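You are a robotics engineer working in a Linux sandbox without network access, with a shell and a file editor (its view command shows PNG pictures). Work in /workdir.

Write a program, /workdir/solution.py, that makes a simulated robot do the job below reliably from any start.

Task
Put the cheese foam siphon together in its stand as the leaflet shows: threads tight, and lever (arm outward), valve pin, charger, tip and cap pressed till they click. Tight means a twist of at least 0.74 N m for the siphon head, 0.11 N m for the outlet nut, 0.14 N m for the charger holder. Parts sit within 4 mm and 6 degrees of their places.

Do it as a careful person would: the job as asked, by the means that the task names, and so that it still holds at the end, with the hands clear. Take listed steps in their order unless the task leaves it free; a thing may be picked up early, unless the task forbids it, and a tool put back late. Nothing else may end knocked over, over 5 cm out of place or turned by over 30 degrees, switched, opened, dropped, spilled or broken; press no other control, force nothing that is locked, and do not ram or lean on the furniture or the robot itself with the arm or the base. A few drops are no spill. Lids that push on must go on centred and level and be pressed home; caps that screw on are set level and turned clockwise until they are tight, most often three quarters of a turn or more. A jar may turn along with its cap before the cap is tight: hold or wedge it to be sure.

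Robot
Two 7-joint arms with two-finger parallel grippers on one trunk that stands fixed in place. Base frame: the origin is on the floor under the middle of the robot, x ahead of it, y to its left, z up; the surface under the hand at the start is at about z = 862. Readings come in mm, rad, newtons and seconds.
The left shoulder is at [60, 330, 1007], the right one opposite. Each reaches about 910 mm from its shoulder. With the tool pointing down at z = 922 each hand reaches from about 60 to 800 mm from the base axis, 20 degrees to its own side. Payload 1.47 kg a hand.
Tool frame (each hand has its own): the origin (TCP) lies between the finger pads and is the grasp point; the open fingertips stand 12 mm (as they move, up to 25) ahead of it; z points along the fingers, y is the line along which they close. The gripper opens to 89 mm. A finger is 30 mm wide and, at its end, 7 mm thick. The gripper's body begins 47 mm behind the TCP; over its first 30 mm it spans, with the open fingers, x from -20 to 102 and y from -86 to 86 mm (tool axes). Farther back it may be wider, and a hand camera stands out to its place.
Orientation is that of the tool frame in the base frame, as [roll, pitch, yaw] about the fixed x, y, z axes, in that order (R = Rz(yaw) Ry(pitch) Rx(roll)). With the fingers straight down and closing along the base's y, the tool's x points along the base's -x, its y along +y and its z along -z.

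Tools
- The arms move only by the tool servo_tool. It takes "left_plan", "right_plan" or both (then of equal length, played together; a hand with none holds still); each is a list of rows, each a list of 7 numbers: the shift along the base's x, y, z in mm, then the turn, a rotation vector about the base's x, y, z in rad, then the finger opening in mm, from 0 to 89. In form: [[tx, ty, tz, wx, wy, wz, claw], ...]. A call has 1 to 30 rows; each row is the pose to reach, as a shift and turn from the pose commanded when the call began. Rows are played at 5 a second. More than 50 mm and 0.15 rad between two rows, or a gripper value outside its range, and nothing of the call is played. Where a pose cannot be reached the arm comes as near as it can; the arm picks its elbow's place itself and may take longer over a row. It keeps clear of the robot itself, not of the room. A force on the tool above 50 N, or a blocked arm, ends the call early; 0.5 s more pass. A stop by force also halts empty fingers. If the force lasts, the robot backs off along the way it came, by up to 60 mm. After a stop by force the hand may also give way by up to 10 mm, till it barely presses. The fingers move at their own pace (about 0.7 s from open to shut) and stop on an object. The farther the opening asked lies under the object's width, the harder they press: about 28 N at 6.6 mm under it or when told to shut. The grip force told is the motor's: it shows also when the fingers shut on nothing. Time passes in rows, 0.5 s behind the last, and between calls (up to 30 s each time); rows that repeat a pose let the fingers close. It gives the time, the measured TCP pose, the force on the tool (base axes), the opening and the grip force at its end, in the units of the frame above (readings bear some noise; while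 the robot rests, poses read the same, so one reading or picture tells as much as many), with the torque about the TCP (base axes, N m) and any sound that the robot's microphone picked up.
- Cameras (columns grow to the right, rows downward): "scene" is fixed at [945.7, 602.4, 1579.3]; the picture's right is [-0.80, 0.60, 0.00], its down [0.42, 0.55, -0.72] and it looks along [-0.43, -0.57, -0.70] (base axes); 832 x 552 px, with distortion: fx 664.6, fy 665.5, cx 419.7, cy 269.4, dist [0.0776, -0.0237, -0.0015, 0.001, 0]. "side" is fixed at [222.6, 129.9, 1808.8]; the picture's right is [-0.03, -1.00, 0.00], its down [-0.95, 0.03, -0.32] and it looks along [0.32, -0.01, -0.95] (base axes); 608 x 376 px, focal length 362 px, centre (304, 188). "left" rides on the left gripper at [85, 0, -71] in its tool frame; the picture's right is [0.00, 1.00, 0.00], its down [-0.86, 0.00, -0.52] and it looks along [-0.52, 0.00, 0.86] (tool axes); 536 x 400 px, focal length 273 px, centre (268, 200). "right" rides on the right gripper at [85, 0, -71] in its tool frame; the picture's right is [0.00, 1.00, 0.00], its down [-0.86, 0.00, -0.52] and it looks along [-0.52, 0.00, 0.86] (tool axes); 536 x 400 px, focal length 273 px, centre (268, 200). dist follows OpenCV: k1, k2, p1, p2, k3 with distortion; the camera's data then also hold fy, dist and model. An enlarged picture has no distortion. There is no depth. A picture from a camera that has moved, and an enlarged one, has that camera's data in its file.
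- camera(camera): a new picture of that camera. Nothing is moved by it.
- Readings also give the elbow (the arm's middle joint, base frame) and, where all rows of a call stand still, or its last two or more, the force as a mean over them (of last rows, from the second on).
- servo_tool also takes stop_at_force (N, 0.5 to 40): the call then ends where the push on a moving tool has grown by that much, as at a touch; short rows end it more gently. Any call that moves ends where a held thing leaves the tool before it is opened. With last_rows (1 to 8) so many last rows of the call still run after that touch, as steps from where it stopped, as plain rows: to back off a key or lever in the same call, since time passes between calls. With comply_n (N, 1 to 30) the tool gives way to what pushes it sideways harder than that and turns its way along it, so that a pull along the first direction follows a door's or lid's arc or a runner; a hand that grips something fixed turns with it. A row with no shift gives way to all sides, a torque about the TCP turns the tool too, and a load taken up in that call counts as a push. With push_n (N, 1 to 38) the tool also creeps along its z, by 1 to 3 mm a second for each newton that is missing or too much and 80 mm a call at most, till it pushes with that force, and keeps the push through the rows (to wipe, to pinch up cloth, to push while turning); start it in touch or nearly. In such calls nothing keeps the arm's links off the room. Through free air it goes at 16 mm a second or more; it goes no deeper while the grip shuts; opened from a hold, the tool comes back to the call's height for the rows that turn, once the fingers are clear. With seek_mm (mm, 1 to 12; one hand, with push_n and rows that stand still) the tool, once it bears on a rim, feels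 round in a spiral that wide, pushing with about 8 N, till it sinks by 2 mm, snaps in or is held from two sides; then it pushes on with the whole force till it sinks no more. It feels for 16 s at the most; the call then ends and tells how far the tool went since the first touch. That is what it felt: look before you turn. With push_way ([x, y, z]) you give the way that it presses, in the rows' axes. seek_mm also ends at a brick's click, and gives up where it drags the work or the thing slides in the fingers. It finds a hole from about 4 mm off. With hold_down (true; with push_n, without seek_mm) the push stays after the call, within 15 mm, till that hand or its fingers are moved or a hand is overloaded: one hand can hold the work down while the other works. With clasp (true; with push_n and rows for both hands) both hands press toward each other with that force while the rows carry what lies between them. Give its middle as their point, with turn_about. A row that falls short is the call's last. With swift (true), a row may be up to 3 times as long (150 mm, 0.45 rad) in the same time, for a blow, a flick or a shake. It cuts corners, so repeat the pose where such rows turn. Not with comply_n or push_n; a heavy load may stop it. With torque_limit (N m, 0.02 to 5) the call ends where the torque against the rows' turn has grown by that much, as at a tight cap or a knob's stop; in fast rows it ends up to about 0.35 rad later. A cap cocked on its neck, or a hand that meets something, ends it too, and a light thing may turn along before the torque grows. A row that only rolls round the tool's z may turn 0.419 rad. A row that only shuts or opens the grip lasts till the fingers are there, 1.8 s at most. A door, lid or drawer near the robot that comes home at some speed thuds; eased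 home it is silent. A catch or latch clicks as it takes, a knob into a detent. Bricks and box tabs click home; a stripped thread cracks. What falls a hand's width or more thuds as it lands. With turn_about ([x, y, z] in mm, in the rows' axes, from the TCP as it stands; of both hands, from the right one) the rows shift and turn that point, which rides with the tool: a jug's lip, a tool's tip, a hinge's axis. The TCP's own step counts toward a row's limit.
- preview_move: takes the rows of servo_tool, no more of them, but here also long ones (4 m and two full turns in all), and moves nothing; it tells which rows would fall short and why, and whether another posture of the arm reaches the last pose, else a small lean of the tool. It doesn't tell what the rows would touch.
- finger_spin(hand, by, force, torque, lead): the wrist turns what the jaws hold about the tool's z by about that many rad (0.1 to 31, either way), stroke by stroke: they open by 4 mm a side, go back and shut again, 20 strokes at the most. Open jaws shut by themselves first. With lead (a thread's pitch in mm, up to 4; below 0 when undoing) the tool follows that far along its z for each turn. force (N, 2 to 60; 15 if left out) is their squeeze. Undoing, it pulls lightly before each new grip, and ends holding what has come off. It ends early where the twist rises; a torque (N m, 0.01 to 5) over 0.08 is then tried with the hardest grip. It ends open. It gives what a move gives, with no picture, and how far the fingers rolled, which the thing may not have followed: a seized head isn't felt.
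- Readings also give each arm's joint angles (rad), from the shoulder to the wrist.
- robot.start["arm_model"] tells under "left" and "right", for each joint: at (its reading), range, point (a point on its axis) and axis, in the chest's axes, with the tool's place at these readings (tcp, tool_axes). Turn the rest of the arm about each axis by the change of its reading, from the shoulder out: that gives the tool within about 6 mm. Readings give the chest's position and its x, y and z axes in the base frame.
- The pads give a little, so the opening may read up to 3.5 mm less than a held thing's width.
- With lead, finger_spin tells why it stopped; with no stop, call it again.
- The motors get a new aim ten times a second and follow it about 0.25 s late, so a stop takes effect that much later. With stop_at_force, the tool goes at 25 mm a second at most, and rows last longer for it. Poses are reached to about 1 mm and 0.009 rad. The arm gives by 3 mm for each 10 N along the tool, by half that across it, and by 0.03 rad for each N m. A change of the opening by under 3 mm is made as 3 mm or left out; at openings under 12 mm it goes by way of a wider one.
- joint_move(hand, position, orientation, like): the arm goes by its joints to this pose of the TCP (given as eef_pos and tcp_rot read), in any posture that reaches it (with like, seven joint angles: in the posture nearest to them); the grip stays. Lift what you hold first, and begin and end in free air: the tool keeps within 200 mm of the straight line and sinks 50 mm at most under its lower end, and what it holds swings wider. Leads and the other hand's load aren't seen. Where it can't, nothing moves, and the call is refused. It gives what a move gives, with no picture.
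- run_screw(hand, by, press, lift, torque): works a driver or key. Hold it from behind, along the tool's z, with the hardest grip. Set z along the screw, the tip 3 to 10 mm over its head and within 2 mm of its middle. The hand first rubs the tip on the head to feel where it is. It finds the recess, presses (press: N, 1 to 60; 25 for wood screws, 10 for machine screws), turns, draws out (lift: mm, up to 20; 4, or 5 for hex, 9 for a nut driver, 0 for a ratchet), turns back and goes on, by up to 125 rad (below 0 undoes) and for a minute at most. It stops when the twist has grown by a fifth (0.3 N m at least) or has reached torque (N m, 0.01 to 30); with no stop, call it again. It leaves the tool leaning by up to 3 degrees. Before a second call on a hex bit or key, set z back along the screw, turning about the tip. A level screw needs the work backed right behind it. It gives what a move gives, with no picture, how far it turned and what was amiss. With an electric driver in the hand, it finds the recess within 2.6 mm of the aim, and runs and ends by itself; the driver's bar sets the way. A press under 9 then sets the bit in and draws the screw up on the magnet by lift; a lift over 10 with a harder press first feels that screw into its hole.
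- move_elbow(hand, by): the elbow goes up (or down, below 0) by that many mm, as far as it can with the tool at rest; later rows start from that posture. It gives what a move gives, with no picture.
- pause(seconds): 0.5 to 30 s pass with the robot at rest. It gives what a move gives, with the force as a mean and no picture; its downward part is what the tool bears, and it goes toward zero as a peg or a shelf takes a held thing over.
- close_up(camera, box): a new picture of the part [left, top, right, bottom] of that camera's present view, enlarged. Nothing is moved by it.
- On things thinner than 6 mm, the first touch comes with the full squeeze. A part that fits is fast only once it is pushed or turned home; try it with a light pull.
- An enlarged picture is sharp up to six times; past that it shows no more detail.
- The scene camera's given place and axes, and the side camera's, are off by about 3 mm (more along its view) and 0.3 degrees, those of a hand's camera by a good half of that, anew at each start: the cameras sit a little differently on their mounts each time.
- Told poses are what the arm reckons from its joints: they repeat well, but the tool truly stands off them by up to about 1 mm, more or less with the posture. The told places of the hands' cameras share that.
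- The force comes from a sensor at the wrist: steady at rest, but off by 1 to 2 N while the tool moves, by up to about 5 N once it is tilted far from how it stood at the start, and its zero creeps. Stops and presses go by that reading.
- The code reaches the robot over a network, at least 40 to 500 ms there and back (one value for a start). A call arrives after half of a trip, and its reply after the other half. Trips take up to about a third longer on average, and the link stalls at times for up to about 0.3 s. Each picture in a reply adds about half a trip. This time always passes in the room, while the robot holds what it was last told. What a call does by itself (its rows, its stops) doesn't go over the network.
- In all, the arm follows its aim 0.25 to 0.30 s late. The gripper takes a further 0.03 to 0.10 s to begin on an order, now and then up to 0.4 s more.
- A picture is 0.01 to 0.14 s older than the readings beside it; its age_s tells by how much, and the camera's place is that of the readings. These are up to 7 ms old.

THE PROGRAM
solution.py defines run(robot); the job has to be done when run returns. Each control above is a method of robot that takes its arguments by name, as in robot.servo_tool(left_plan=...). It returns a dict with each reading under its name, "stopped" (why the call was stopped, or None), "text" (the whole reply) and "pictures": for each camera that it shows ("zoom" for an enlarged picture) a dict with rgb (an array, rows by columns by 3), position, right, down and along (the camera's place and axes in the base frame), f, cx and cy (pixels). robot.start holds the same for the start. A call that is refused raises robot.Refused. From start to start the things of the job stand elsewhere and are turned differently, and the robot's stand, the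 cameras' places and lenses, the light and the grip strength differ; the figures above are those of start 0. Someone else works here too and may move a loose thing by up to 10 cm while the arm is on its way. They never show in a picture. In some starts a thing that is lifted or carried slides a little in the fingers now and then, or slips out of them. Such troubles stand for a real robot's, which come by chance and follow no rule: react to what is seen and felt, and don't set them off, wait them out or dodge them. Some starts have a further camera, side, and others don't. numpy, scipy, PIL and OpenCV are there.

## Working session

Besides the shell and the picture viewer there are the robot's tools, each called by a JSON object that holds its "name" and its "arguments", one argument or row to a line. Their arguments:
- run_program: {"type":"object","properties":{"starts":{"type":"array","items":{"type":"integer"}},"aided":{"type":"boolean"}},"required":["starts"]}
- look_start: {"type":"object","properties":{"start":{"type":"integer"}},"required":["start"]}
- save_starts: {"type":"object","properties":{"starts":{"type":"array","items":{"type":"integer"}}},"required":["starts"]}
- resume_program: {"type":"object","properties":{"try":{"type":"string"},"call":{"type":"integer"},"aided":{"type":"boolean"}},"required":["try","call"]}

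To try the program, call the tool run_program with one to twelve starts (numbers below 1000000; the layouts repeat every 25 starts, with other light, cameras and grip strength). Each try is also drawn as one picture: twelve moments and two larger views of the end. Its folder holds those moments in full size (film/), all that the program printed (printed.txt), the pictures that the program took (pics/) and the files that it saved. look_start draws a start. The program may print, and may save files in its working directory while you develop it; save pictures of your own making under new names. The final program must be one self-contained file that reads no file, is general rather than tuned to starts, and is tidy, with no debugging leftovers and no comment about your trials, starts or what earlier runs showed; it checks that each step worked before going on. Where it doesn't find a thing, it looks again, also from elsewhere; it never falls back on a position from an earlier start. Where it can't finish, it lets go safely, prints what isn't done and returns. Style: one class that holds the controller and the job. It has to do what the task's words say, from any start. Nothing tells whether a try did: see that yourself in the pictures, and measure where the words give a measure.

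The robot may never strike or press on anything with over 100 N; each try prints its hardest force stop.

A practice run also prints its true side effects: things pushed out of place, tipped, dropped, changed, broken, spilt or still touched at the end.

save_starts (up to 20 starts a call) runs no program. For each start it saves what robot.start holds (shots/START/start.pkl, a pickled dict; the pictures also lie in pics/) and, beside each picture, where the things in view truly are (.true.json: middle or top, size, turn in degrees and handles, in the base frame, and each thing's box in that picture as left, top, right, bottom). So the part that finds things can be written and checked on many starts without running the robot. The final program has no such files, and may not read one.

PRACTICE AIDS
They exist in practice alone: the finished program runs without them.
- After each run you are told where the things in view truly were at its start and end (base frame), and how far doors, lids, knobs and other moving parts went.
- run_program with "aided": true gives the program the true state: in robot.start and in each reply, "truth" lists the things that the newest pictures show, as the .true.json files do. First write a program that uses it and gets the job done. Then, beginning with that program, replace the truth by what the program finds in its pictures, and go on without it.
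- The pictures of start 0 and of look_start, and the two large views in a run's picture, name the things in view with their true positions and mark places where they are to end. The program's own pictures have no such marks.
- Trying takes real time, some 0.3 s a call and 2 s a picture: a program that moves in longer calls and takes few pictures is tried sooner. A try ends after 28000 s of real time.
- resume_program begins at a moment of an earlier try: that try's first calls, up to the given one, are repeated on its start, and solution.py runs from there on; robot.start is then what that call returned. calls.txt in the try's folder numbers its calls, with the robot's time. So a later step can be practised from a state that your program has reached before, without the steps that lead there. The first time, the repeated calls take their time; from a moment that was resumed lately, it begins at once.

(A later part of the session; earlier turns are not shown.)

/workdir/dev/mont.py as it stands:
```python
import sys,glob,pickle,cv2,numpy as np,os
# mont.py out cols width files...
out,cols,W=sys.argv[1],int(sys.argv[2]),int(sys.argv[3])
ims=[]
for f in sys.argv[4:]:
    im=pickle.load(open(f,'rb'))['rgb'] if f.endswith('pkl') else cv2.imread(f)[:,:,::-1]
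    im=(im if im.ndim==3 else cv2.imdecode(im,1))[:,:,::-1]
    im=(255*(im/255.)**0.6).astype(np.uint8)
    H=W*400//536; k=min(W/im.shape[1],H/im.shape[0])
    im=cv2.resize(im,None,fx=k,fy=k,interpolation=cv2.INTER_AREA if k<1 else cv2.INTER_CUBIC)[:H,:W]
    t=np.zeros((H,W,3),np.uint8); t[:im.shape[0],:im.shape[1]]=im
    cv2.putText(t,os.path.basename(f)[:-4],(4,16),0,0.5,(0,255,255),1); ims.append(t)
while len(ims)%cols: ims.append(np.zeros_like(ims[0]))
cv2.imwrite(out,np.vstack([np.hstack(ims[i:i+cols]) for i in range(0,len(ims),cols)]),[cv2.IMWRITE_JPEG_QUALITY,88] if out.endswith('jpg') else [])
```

```bash
cd /workdir
ls -la --time-style=full-iso runs/006*/printed.txt runs/006*/v001*; cut -c1-200 runs/006_start18/printed.txt | head -20; grep -h "DEV\|REFUSED\|no view\|unseen" runs/006*/printed.txt; python3 dev/mont.py tmp/a.jpg 6 310 runs/006_start18/v00[5-9]*.pkl runs/006_start18/v0[123]*.pkl runs/006_start15/*lever*pkl runs/006_start15/*survey*pkl
```

```text
-rw-r--r-- 1 agent agent   5391 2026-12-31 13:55:33.867784883 +0000 runs/006_start15/printed.txt
-rw-r--r-- 1 agent agent 571427 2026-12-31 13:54:35.651395843 +0000 runs/006_start15/v001_scene_start.pkl
-rw-r--r-- 1 agent agent   5487 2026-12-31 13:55:37.606056317 +0000 runs/006_start18/printed.txt
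-rw-r--r-- 1 agent agent 540654 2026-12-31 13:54:35.919400875 +0000 runs/006_start18/v001_scene_start.pkl
True [536.  -8. 862.] 0.0
#1 t4 overlook<run l jm [ 550.  194. 1140.] q [ 0.1  0.3 -0.   1.2  0.5  1.8 -2. ] 
left True
#2 t6 overlook<run r jm [ 532. -212. 1140.] q [ 0.1 -0.  -0.1  1.6  0.5  1.5 -1.6] 
right True
#7 t9 run<<module> l [ 0.  0.  0.  0.  0.  0. 30.]  -> [549.8, 194.3, 1139.6] F [0.0, -0.1, 0.2] M [0.03, -0.01, -0.01] w 29.5 g 0.1 (1s)
#9 t11 run<<module> l [ 0.  0.  0.  0.  0.  0. 89.]  -> [549.8, 194.3, 1139.6] F [0.1, -0.1, 0.3] M [0.03, 0.01, -0.01] w 88.7 g 0.1 (1s)
#10 t12 run<<module> r [ 0.  0.  0.  0.  0.  0. 30.]  -> [532.0, -212.0, 1139.5] F [0.3, 0.2, -0.2] M [-0.01, 0.06, 0.02] w 30.1 g 0.0 (1s)
#12 t14 run<<module> r [ 0.  0.  0.  0.  0.  0. 89.]  -> [532.1, -212.0, 1139.5] F [0.4, 0.2, -0.3] M [-0.01, 0.07, 0.03] w 88.4 g 0.2 (1s)
#13 t17 park<run r jm [ 367. -498. 1157.] q [-0.5 -0.4 -0.   1.9 -0.   1.7  0. ] 
#14 t18 run<<module> l jm [ 503.  239. 1086.] q [ 0.1  0.4 -0.   1.2  0.3  2.1 -1.9] 
#16 t20 run<<module> l jm [ 417.  221. 1102.] q [ 0.3 -0.3 -0.   2.   0.1  1.5 -2.4] 
#18 t22 run<<module> l jm [560. 124. 977.] q [ 0.3  0.3  0.1  1.7  0.   1.3 -2.3] 
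#20 t24 run<<module> l jm [591. 187. 943.] q [-0.   0.6 -0.   1.4  0.7  1.6 -2.3] 
#22 t26 run<<module> l jm [560. 169. 943.] q [ 0.1  0.6  0.   1.3  0.4  1.7 -2.5] 
#24 t28 run<<module> l jm [501.  99. 969.] q [ 0.5  0.4  0.   1.5 -0.1  1.6 -2.3] 
#26 t30 run<<module> l jm [620. 228. 999.] q [ 0.1  0.4  0.   1.4  0.   1.4 -2.5] 
#28 t32 run<<module> l jm [614. 328. 969.] q [-0.2  0.4 -0.   1.6  0.6  1.4 -2. ] 
#30 t34 run<<module> l jm [ 662.  256. 1011.] q [-0.1  0.3  0.   1.6  0.6  1.2 -1.6] 
#31 t35 run<<module> l jm [697.  92. 929.] q [ 0.2  0.5  0.   1.7  0.7  0.7 -1.3] 
#45 t50 run<<module> r jm [295.  24. 941.] q [ 1.   0.   0.3  2.1 -0.6  1.3  1.7] DEV 0.28
```

View /workdir/tmp/a.jpg

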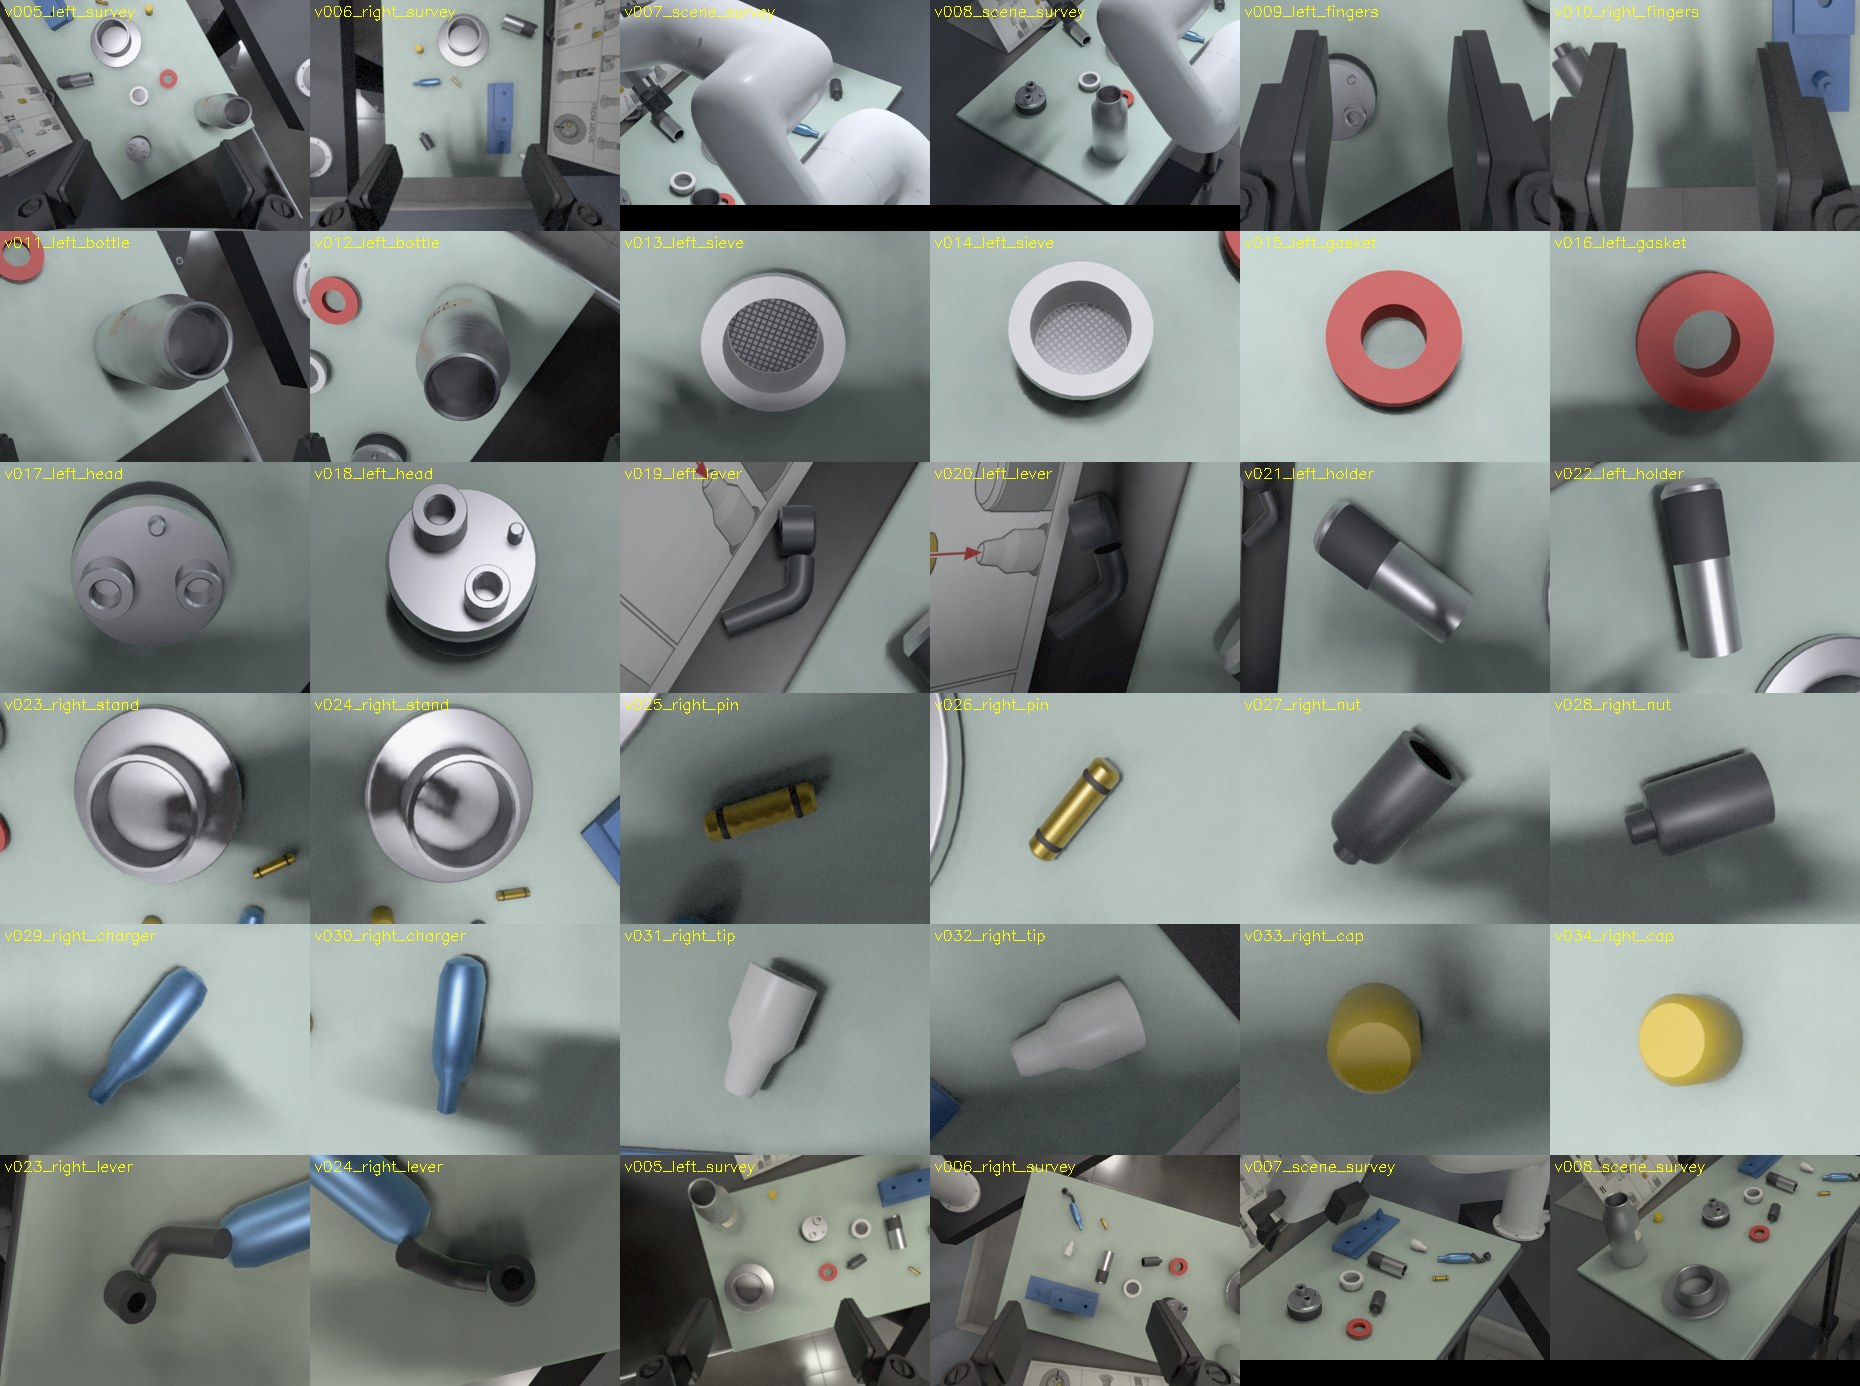

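```bash
cd /workdir && ls && wc -l src/* && cat src/0_head.py src/1_init.py
```

```text
__pycache__
dev
pics
runs
shots
solution.py
src
start0
tmp
  190 src/0_head.py
   54 src/1_init.py
  246 src/2_plan.py
  103 src/3_see.py
    3 src/9_run.py
  596 total
"""Puts the cheese foam siphon together in its stand.

Units are mm, rad and newtons. A pose is a 4 x 4 matrix, in the base frame unless said otherwise.
A part's own frame has its origin in the middle of its foot, with z up as it sits in the siphon.
"""
import heapq
import itertools

import cv2
import numpy as np
from scipy.spatial.transform import Rotation

X, Y, Z = np.eye(3)
HANDS = ("left", "right")
OTHER = {"left": "right", "right": "left"}

# The arm's links with all joints at zero; the left arm counts every other joint the other way round.
UPPER_ARM = np.array([52.5, 0, 293.0])
FOREARM = np.array([-77.5, 0, 342.5])
WRIST = np.array([-76.0, 0, 246.8])
JOINT_SIGNS = {"left": np.array([-1, 1, -1, 1, -1, 1, -1]), "right": np.ones(7)}

MAT_Z = 862.0
TABLE_Z = 850.0
MAT_HALF = np.array([187.5, 330.0])
LEAFLET_LEAN = 0.64

# Turned shapes: (radius, height, colour of the face that begins there), from the foot's middle outward.
PROFILES = {
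    "stand": [(0, 0, "steel"), (60, 0, "steel"), (60, 6, "steel"), (58, 8, "steel"), (36.8, 8, "steel"),
              (36.8, 37, "steel"), (35.8, 38, "steel"), (33.8, 38, "steel"), (31.8, 36, "steel"),
              (31.8, 8, "steel"), (0, 8, None)],
    "bottle": [(0, 0, None), (28, 0, None), (31, 3, None), (31, 112, "steel"), (22, 128, "steel"),
               (22, 144, "steel"), (21, 145, "steel"), (19.5, 145, "steel"), (18.3, 143.8, "steel"),
               (18.3, 20, "steel"), (0, 20, None)],
    "sieve": [(0, 0, None), (15, 0, "white"), (17.6, 3, "white"), (17.6, 14, "white"), (21.6, 14, "white"),
              (21.6, 18, "white"), (15.1, 18, "steel"), (15.1, 2, "steel"), (0, 2, None)],
    "gasket": [(10.4, 0, "red"), (13, 0, "red"), (14.5, 1.5, "red"), (14.5, 6, "red"), (21.5, 6, "red"),
               (21.5, 10, "red"), (10.4, 10, "red"), (10.4, 0, None)],
    "head": [(0, 15, "steel"), (22.5, 15, "steel"), (22.5, 0, "steel"), (29, 0, "steel"), (29.3, 4, "black"),
             (29.3, 24, "steel"), (29, 29.5, "steel"), (27, 32.5, "steel"), (0, 32.5, None)],
    "outlet": [(0, 0, None), (8.2, 0, "steel"), (8.2, 10.4, "steel"), (7.6, 11, "steel"), (5.3, 11, "steel"),
               (4.3, 10, "steel"), (4.3, 1, "steel"), (0, 1, None)],
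    "inlet": [(0, 0, None), (10, 0, "steel"), (10, 10.4, "steel"), (9.4, 11, "steel"), (5.6, 11, "steel"),
              (4.6, 10, "steel"), (4.6, 1, "steel"), (0, 1, None)],
    "peg": [(0, 0, None), (3, 0, "steel"), (3, 7, "steel"), (2, 8, "steel"), (0, 8, None)],
    "lever": [(0, 8, "black"), (3.4, 8, "black"), (3.4, 0, "black"), (7, 0, "black"), (7, 9.5, "black"),
              (6, 10.5, "black"), (0, 10.5, None)],
    "stub": [(0, 0, "black"), (4, 0, "black"), (4, 11, None)],
    "arm": [(0, 0, "black"), (4, 0, "black"), (4, 23, None)],
    "pin": [(0, 0, "brass"), (3, 0, "brass"), (4, 1, "brass"), (4, 4, None), (4, 6, "brass"), (4, 24, None),
            (4, 26, "brass"), (4, 29, "brass"), (3, 30, "brass"), (0, 30, None)],
    "nut": [(0, 33, "black"), (8.6, 33, "black"), (8.6, 0, "black"), (11.75, 0, "black"), (11.75, 35, "black"),
            (10.75, 37, "black"), (5, 37, "black"), (5, 43, "black"), (4, 44, "black"), (0, 44, None)],
    "charger": [(0, 0, "blue"), (3.4, 0, "blue"), (4.2, 0.8, "blue"), (4.2, 12, "blue"), (7.6, 19, "blue"),
                (9, 25, "blue"), (9, 56, "blue"), (6.3, 63, "blue"), (0, 65, None)],
    "holder": [(0, 70, "black"), (10.4, 70, "black"), (10.4, 0, "steel"), (13.3, 0, "steel"),
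               (13.3, 45, "black"), (13.4, 72, "steel"), (13.3, 74.5, "steel"), (11, 77, "steel"), (0, 77, None)],
    "tip": [(0, 8, None), (5.4, 8, None), (5.4, 0, "white"), (9.3, 0, "white"), (9.3, 15.5, "white"),
            (6, 21.5, "white"), (5, 30, "white"), (3.7, 33, "white"), (0, 33, None)],
    "cap": [(0, 10, None), (5.8, 10, None), (5.8, 0, "yellow"), (9, 0, "yellow"), (9, 15, "yellow"),
            (7, 18, "yellow"), (0, 18, None)],
    "post": [(0, 0, None), (6.5, 0, "blue"), (6.5, 19, "blue"), (3, 19, "blue"), (3, 27, "blue"), (0, 27, None)],
}
OUTLET = np.array([-15.7, 0, 32.5])
INLET = np.array([15.7, 0, 32.5])
PEG = np.array([-2.5, -20.5, 32.5])
ARM_END = np.array([28.6, 0, -18.8])
ARM_SLANT = -0.36

# Things that are more than one turned shape: (profile, where its foot is, its turn about y).
COMPOUNDS = {
    "head": [("head", (0, 0, 0), 0), ("outlet", OUTLET, 0), ("inlet", INLET, 0), ("peg", PEG, 0)],
    "lever": [("lever", (0, 0, 0), 0), ("stub", (7.8, 0, 5.8), np.pi / 2), ("arm", ARM_END, ARM_SLANT)],
    "block": [("post", (60, 6, 4), 0)],
    "leaflet": [],
}
# Square shapes: (lowest corner, highest corner, colour).
BOXES = {
    "block": [((-85, -29, 0), (85, 29, 4), "blue"), ((-85, -16, 4), (25, 28, 14), "blue")],
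    "leaflet": [((0, -210, 0), (3, 210, 325), "white")],
}
PARTS = ("stand", "bottle", "sieve", "gasket", "head", "lever", "pin", "nut", "charger", "holder", "tip", "cap")


def unit(v):
    return v / (np.linalg.norm(v, axis=-1, keepdims=True) + 1e-12)


def dot(a, b):
    return np.sum(a * b, axis=-1)


def size(v):
    return np.linalg.norm(v, axis=-1)


def heading(azimuth, elevation=0.0):
    azimuth, elevation = np.broadcast_arrays(azimuth, elevation)
    return np.stack([np.cos(azimuth) * np.cos(elevation), np.sin(azimuth) * np.cos(elevation), np.sin(elevation)], -1)


def bearing(v):
    return np.arctan2(v[..., 1], v[..., 0])


def wrap(angle):
    return (angle + np.pi) % (2 * np.pi) - np.pi


def circle(count):
    return np.arange(count) * 2 * np.pi / count


def grid(*axes):
    return [a.ravel() for a in np.meshgrid(*axes, indexing="ij")]


def shift(*v):
    """The pose(s) of a plain shift, given as one vector or as x, y and z."""
    v = np.asarray(v[0]) if len(v) == 1 else np.stack(np.broadcast_arrays(*v), -1)
    pose = np.tile(np.eye(4), v.shape[:-1] + (1, 1))
    pose[..., :3, 3] = v
    return pose


def turn(axis, angle=1.0):
    """The pose(s) of a plain turn by the rotation vector axis * angle."""
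    vector = np.asarray(angle, float)[..., None] * axis
    pose = np.tile(np.eye(4), vector.shape[:-1] + (1, 1))
    pose[..., :3, :3] = Rotation.from_rotvec(vector.reshape(-1, 3)).as_matrix().reshape(vector.shape + (3,))
    return pose


def inverse(pose):
    return np.linalg.inv(pose)


def place(pose):
    return pose[..., :3, 3]


def axis(pose, i=2):
    return pose[..., :3, i]


def carry(pose, points):
    """Points given in the pose's frame, in the frame around it."""
    return points @ np.swapaxes(pose[..., :3, :3], -1, -2) + (place(pose)[..., None, :] if np.ndim(points) > 1
                                                             else place(pose))


def twist(start, end):
    """The rotation vector that turns one pose's axes into another's."""
    return Rotation.from_matrix(end[:3, :3] @ start[:3, :3].T).as_rotvec()


def tip_ahead(opening):
    """How far the fingertips stand ahead of the TCP at this opening."""
    return np.sqrt(55.0 ** 2 - (opening / 2 - 9) ** 2) - 30.0


def hand_boxes(opening):
    """Boxes round the half of the hand on the tool's +y side, as (lowest corner, highest corner)."""
    y, z = opening / 2, tip_ahead(opening)
    return np.array([
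        [(-15.5, y, z - 38), (15.5, y + 6.5, z)], [(-8.5, y, z - 45), (8.5, y + 13, z - 11.5)],
        [(-14, y + 1, z - 52), (14, y + 22, z - 38)], [(-14, y + 2, z - 75), (14, y + 38, z - 52)],
        [(-12, 0, -98), (12, y + 46, -48)], [(-26, 0, -82), (26, 57, -44)], [(-42, 0, -165), (42, 62, -78)],
        [(-62, 0, -124), (-35, 22, -74)], [(67, 0, -106), (114, 17, -55)], [(38, 0, -135), (85, 10, -80)]])


def box_distance(points, boxes):
    """Signed distance of each point (rows) to each box (columns)."""
    gap = np.maximum(boxes[:, 0] - points[:, None], points[:, None] - boxes[:, 1])
    return size(np.maximum(gap, 0)) + np.minimum(gap.max(-1), 0)


def box_corners(boxes):
    return np.array([corner for box in boxes for corner in itertools.product(*zip(box[0], box[1]))], float)


def boxes_cut(points, eye, boxes):
    """Whether the line from each point to the eye passes through one of the boxes."""
    way = (eye - points + 1e-9)[:, None, None]
    reach = (boxes - points[:, None, None]) / way
    enter, leave = reach.min(2).max(-1), reach.max(2).min(-1)
    return (np.maximum(enter, 0.002) < np.minimum(leave, 1)).any(1)


class SiphonAssembler:
    """The controller of both arms and their cameras, and the job itself."""

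    def __init__(self, robot):
        self.robot = robot
        self.state = dict(robot.start)
        model = robot.start["arm_model"]
        self.shoulder = {h: np.add(robot.start["chest position"], model[h]["point"][0]) for h in HANDS}
        self.limits = {h: np.array(model[h]["range"]) for h in HANDS}
        self.claw = {h: 89.0 for h in HANDS}
        self.held = {h: None for h in HANDS}      # (part, its pose in the tool frame)
        self.poses = {}                           # of the things that are not in a hand
        self.built = []
        self.mat = None
        self.lenses = dict(robot.start["pictures"])
        self.mount = {h: inverse(self.tool(h)) @ self.camera_pose(self.lenses[h]) for h in HANDS}
        self.mount_error = {h: np.zeros(3) for h in HANDS}
        self.mat_colour = {}
        self.cache = {}

    # ------------------------------------------------------------------ readings and plain moves

    def command(self, control, **arguments):
        reply = getattr(self.robot, control)(**arguments)
        self.state.update(reply)
        return reply

    def tool(self, hand):
        pose = shift(self.state[hand + "_eef_pos"])
        pose[:3, :3] = Rotation.from_euler("xyz", self.state[hand + "_tcp_rot"]).as_matrix()
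        return pose

    def joints(self, hand):
        return np.array(self.state[hand + "_joint angles"])

    def opening(self, hand):
        return float(np.clip(self.state[hand + "_gripper_width"], 0, 89))

    def force(self, hand):
        return np.array(self.state[hand + "_contact_force"])

    def nudge(self, hand, by=(0, 0, 0), rotation=(0, 0, 0), claw=None, pace=30.0, rest=0, **options):
        """Shift and turn the tool along a straight line, by pace mm a row at most."""
        if claw is not None:
            self.claw[hand] = float(np.clip(claw, 0, 89))
        count = int(np.clip(np.ceil(max(size(by) / pace, size(rotation) / 0.12)), 1, 30 - rest))
        rows = [[float(v) for v in np.r_[by, rotation] * min(i + 1, count) / count] + [self.claw[hand]]
                for i in range(count + rest)]
        return self.command("servo_tool", **{hand + "_plan": rows}, **options)

    def slide(self, hand, goal, **options):
        now = self.tool(hand)
        return self.nudge(hand, place(goal) - place(now), twist(now, goal), **options)
```

```bash
cd /workdir && cat src/2_plan.py
```

```text
    # ------------------------------------------------------------------ postures, clearance and paths

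    def links(self, hand, joints):
        """The tool's pose and the places of elbow and wrist at these joint angles."""
        q = np.moveaxis(joints * JOINT_SIGNS[hand], -1, 0)
        elbow = shift(self.shoulder[hand]) @ turn(Z, q[0]) @ turn(Y, q[1]) @ turn(Z, q[2]) @ shift(UPPER_ARM)
        wrist = elbow @ turn(Y, q[3]) @ shift(FOREARM)
        return wrist @ turn(Z, q[4]) @ turn(Y, q[5]) @ shift(WRIST) @ turn(Z, q[6] + np.pi), place(elbow), place(wrist)

    def posture(self, hand, tools, swing, flip):
        """Joint angles for the tool poses with the elbow swung so far, and their strain (inf: out of reach)."""
        upper, fore = size(UPPER_ARM), size(FOREARM)
        kinks = np.arctan2(UPPER_ARM[0], UPPER_ARM[2]), np.arctan2(-FOREARM[0], FOREARM[2])
        z = axis(tools)
        back = place(tools) - WRIST[2] * z - self.shoulder[hand]
        x6 = flip * unit(np.cross(np.cross(back - upper * Z, z), z))
        for _ in range(9):
            wrist = back - WRIST[0] * x6
            span, out = size(wrist)[..., None], unit(wrist)
            along = np.clip((upper ** 2 - fore ** 2 + span ** 2) / (2 * span), -upper, upper)
            up = unit(Z - out * out[..., 2:])
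            bend = np.cos(swing) * up + np.sin(swing) * np.cross(out, up)
            elbow = along * out + np.sqrt(upper ** 2 - along ** 2) * bend
            y4, lower = np.cross(bend, out), unit(wrist - elbow)
            z4 = np.cos(kinks[1]) * lower + np.sin(kinks[1]) * np.cross(y4, lower)
            y6 = flip * unit(np.cross(z4, z))
            unsettled = size(np.cross(y6, z) - x6)
            x6 = unit(0.3 * x6 + np.cross(y6, z))
        x4 = np.cross(y4, z4)
        q4 = sum(kinks) + np.arccos(np.clip(dot(unit(elbow), lower), -1, 1))
        x3 = np.cos(q4)[..., None] * x4 + np.sin(q4)[..., None] * z4
        z3 = np.cross(x3, y4)
        side = np.where(x3[..., 2] > 0, -1, 1)
        q = np.stack([bearing(side[..., None] * z3), side * np.arccos(np.clip(z3[..., 2], -1, 1)),
                      np.arctan2(side * y4[..., 2], -side * x3[..., 2]), q4,
                      np.arctan2(-dot(y6, x4), dot(y6, y4)), np.arctan2(dot(np.cross(z4, z), y6), dot(z4, z)),
                      np.arctan2(-dot(axis(tools, 0), y6), -dot(axis(tools, 0), x6))], -1) * JOINT_SIGNS[hand]
        spare = np.minimum(q - self.limits[hand][:, 0], self.limits[hand][:, 1] - q).min(-1)
        span = span[..., 0]
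        strain = (0.5 * swing ** 2 + 4 * np.maximum(0.5 - spare, 0) + 4 * np.maximum(0.6 - abs(q[..., 5]), 0)
                  + np.maximum(span - 600, 0) / 25 + np.maximum(280 - span, 0) / 50
                  + 2 * np.maximum(q[..., 5] - 2.3, 0) + np.maximum(160 - size(wrist[..., :2]), 0) / 50)
        good = (unsettled < 0.02) & (spare > 0.12) & (span < 638) & (span > 210) & (abs(q[..., 5]) > 0.25)
        return q, np.where(good & (q[..., 5] < 2.7) & (elbow[..., 2] > 40), strain, np.inf)

    def balls(self, name):
        """Balls (x, y, z, radius) that fill a thing out, in its own frame."""
        if ("balls", name) not in self.cache:
            found = []
            for profile, local in self.pieces(name):
                for (r0, z0, _), (r1, z1, _) in zip(PROFILES[profile], PROFILES[profile][1:]):
                    if z1 <= z0:
                        continue
                    ball = min(r0, r1, (z1 - z0) / 2 + 0.5, 14)
                    for share in np.linspace(0, 1, 1 + int((z1 - z0) / max(ball, 3))):
                        height = z0 + ball - 0.5 + share * (z1 - z0 - 2 * ball + 1)
                        ring = np.interp(height, (z0, z1), (r0, r1)) - ball
                        points = ring * heading(circle(1 + int(2 * np.pi * ring / max(ball, 8)))) + height * Z
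                        found += [(*p, ball) for p in carry(local, points)]
            for low, high, _ in BOXES.get(name, []):
                step, ball = (22, 10) if name == "leaflet" else (7, 2)
                spans = [np.linspace(a + 2, b - 2, 1 + int((b - a) / step)) for a, b in zip(low, high)]
                found += [(*p, ball) for p in itertools.product(*spans)]
            self.cache["balls", name] = np.array(found)
        return self.cache["balls", name]

    def balls_at(self, name, pose):
        balls = self.balls(name)
        return np.c_[carry(pose, balls[:, :3]), balls[:, 3]]

    def arm_balls(self, hand, joints):
        """The tool's pose, and the middles and radii of balls round wrist, forearm and upper arm."""
        tool, elbow, wrist = self.links(hand, joints)
        middles = [place(tool) - 190 * axis(tool), place(tool) - 245 * axis(tool)]
        middles += [wrist + share * (elbow - wrist) for share in (0, 0.2, 0.4, 0.6, 0.8, 1)]
        middles += [(elbow + self.shoulder[hand]) / 2]
        return tool, np.stack(middles, -2), np.array([50, 60, 80, 75, 75, 80, 85, 85, 80])

    def obstacles(self, hand, ignore=()):
        """Balls round all that this hand has to keep clear of."""
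        found = [self.balls_at(name, pose) for name, pose in self.poses.items() if name not in ignore]
        found.append([(*(self.shoulder[h] - drop * Z), 75) for h in HANDS for drop in (0, 70, 140)])
        other = OTHER[hand]
        if other not in ignore:
            tool, middles, radii = self.arm_balls(other, self.joints(other))
            corners = box_corners(hand_boxes(self.opening(other)))
            points = carry(tool, np.r_[corners, corners * (1, -1, 1)])
            found += [np.c_[middles, radii], np.c_[points, np.full(len(points), 6)],
                      [(*carry(tool, -115 * Z), 55)]]
            if self.held[other]:
                found.append(self.balls_at(self.held[other][0], tool @ self.held[other][1]))
        return np.concatenate(found)

    def floor(self, points):
        """The height of mat or table under the points."""
        return np.where(self.mat_margin(points) > -2, MAT_Z, TABLE_Z)

    def mat_margin(self, points):
        """How far inside the mat's edge the points lie."""
        return (MAT_HALF - abs((points - place(self.mat)) @ self.mat[:3, :2])).min(-1)

    def hand_clearance(self, tools, opening, obstacles, load=None):
        """The room between the hand, with its load, and the obstacles or the table, up to 40 mm."""
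        boxes = hand_boxes(opening)
        if load:
            balls = self.balls_at(*load)
            balls[:, 1] = abs(balls[:, 1])
            low, high = (balls[:, :3] - balls[:, 3:]).min(0), (balls[:, :3] + balls[:, 3:]).max(0)
            boxes = np.r_[boxes, [[low, high]]]
        corners = carry(tools, np.r_[box_corners(boxes), box_corners(boxes) * (1, -1, 1)])
        room = np.minimum((corners[..., 2] - self.floor(corners)).min(-1) + 1, 40)
        low, high = corners.min((0, 1)), corners.max((0, 1))
        obstacles = obstacles[box_distance(obstacles[:, :3], np.array([[low, high]]))[:, 0] < obstacles[:, 3] + 40]
        local = carry(inverse(tools), obstacles[:, :3])
        local[..., 1] = abs(local[..., 1])
        outside = np.maximum(boxes[:, 0].min(0) - local, local - boxes[:, 1].max(0)).max(-1)
        which, ball = np.nonzero(outside < obstacles[:, 3] + 40)
        np.minimum.at(room, which, box_distance(local[which, ball], boxes).min(1) - obstacles[ball, 3])
        return room

    def arm_clearance(self, hand, joints, obstacles):
        """The room between the arm's links and the obstacles or the table."""
        _, middles, radii = self.arm_balls(hand, joints)
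        middles, radii = middles[:, :-1], radii[:-1]
        coarse = obstacles[(obstacles[:, 3] > 20) | (np.arange(len(obstacles)) % 5 == 0)]
        squares = dot(middles, middles)[..., None] - 2 * middles @ coarse[:, :3].T + dot(coarse[:, :3], coarse[:, :3])
        gaps = np.minimum((np.sqrt(abs(squares)) - coarse[:, 3]).min(-1), middles[..., 2] - MAT_Z)
        return (gaps - radii).min(-1)

    def rank(self, hand, routes, costs=0.0, opening=None, ignore=(), room=8.0, load=None, keep=250):
        """Rate routes (short runs of tool poses); returns (cost, index, first joint angles), best first."""
        routes = routes[:, None] if routes.ndim == 3 else routes
        opening = self.opening(hand) if opening is None else opening
        solved = [self.posture(hand, routes, swing, flip) for swing in (0, -0.35, 0.35, -0.7, 0.7) for flip in (1, -1)]
        joints, strain = (np.stack(column, 1) for column in zip(*solved))
        cost = strain.max(-1) + np.reshape(costs, (-1, 1)) + 0.12 * size(joints[:, :, 0] - self.joints(hand))
        cost[np.ptp(joints[..., 3:], axis=2).max(-1) > 2.2] = np.inf
        order = np.argsort(cost.min(1))[:np.isfinite(cost.min(1)).sum()]
        obstacles = self.obstacles(hand, ignore)
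        ranked = []
        for first in range(0, len(order), keep):
            batch = order[first:first + keep]
            if ranked and cost[batch[0]].min() > min(ranked)[0]:
                break
            gaps = np.min([self.hand_clearance(tools, opening, obstacles, load)
                           for tools in routes[batch].swapaxes(0, 1)], 0)
            route, style = np.nonzero(np.isfinite(cost[batch]) & (gaps > room)[:, None])
            if len(route):
                chosen = joints[batch[route], style]
                arm = self.arm_clearance(hand, chosen.reshape(-1, 7), obstacles).reshape(len(route), -1).min(1)
                total = (cost[batch[route], style] + 1.5 * np.exp((room - gaps[route]) / (3 + abs(room)))
                         + np.exp(-np.maximum(arm, 0) / 15))
                ranked += [(c, i, tuple(q)) for c, i, q, gap in zip(total, batch[route], chosen[:, 0], arm) if gap > 3]
        return sorted(ranked)

    def leg_cost(self, hand, start, end, obstacles):
        """The cost of a straight move of the joints; inf where it comes too near to something."""
        path = np.linspace(start, end, 4 + int(abs(end - start).sum() / 0.09))
        tools = self.links(hand, path)[0]
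        points = place(tools)
        if (size(points - np.linspace(points[0], points[-1], len(path))).max() > 150
                or points[:, 2].min() < points[[0, -1], 2].min() - 35):
            return np.inf
        gaps = np.minimum(self.hand_clearance(tools, self.opening(hand), obstacles, self.held[hand]),
                          self.arm_clearance(hand, path, obstacles) + 12)
        needed = np.minimum(np.minimum(gaps[0] - 2 + 0.15 * size(points - points[0]),
                                       gaps[-1] - 2 + 0.15 * size(points - points[-1])), 25)
        if (gaps < needed).any():
            return np.inf
        astray = max(-self.mat_margin(points).min(), 0) / 30 if self.held[hand] else 0
        return 0.6 + abs(end - start).max() + astray

    def find_path(self, hand, goal):
        """Joint angles to pass through on a clear way to the goal's, or None."""
        nodes = [self.joints(hand), np.array(goal)]
        for joints in nodes[:2] + [(nodes[0] + nodes[1]) / 2]:
            tool = self.links(hand, joints)[0]
            inward = unit((self.shoulder[hand] - place(tool)) * (1, 1, 0))
            high = max(MAT_Z + 320 - tool[2, 3], 110) * Z
            for step in (70 * Z, -80 * axis(tool), high / 2 + 40 * Z, high, high + 120 * inward, 50 * Z + 130 * inward):
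                nodes.append(self.follow(hand, joints, step))
        obstacles = self.obstacles(hand)
        queue, settled = [(0.0, 0.0, True, [0])], set()
        while queue:
            _, cost, checked, path = heapq.heappop(queue)
            if path[-1] in settled:
                continue
            here = nodes[path[-1]]
            if not checked:
                cost += self.leg_cost(hand, nodes[path[-2]], here, obstacles)
                if np.isfinite(cost):
                    heapq.heappush(queue, (cost + abs(nodes[1] - here).max(), cost, True, path))
                continue
            if path[-1] == 1:
                return [nodes[i] for i in path[1:]]
            settled.add(path[-1])
            for i, node in enumerate(nodes):
                guess = cost + 0.6 + abs(node - here).max() + abs(nodes[1] - node).max()
                heapq.heappush(queue, (guess, cost, False, path + [i]))
        return None

    def follow(self, hand, joints, step):
        """Joint angles near to the given ones that shift the tool by about this step."""
        goal = shift(step) @ self.links(hand, joints)[0]
        low, high = self.limits[hand].T + np.array([[0.1, 0.1, 0.1, 0.9, 0.1, 0.1, 0.1], [-0.1, -0.1, -0.1, -0.3, -0.1, -0.4, -0.1]])
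        for _ in range(8):
            tools = self.links(hand, joints + np.r_[np.zeros((1, 7)), 1e-4 * np.eye(7)])[0]
            misses = np.c_[(place(goal) - place(tools)) / 150,
                           Rotation.from_matrix(goal[:3, :3] @ tools[:, :3, :3].swapaxes(1, 2)).as_rotvec()]
            slopes = (misses[0] - misses[1:]) / 1e-4
            change = slopes @ np.linalg.solve(slopes.T @ slopes + 0.03 * np.eye(6), misses[0])
            joints = np.clip(joints + change / max(1, abs(change).max() / 0.3), low, high)
        return joints

    def travel(self, hand, goal):
        """Bring the arm to these joint angles on a clear way; tells whether it got there."""
        path = self.find_path(hand, goal)
        if path is None:
            return False
        for joints in path:
            tool = self.links(hand, joints)[0]
            try:
                reply = self.command("joint_move", hand=hand, position=place(tool).tolist(), like=joints.tolist(),
                                     orientation=Rotation.from_matrix(tool[:3, :3]).as_euler("xyz").tolist())
            except self.robot.Refused:
                return False
            if reply["stopped"] or size(place(self.tool(hand)) - place(tool)) > 10:
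                return False
        return True

    def reach(self, hand, routes, costs=0.0, **options):
        """Go to the first pose of the best route that can be reached; returns its index, or None."""
        for _, index, joints in self.rank(hand, routes, costs, **options)[:12:2]:
            if self.travel(hand, joints):
                return index
        return None

    def park(self, hand):
        """Take the hand out to its own side, clear of the work."""
        side = np.sign(self.shoulder[hand][1])
        angle, radius, lean = grid(side * np.array([0.2, 0.5, 0.8]), (300, 350), (0, 0.5))
        spots = self.shoulder[hand] + radius[:, None] * heading(angle) + 150 * Z
        if size(spots - place(self.tool(hand))).min() > 20:
            self.reach(hand, shift(spots) @ turn(Z, angle) @ turn(Y, -lean) @ turn(X, np.pi), abs(angle - 0.5 * side),
                       load=self.held[hand])
```

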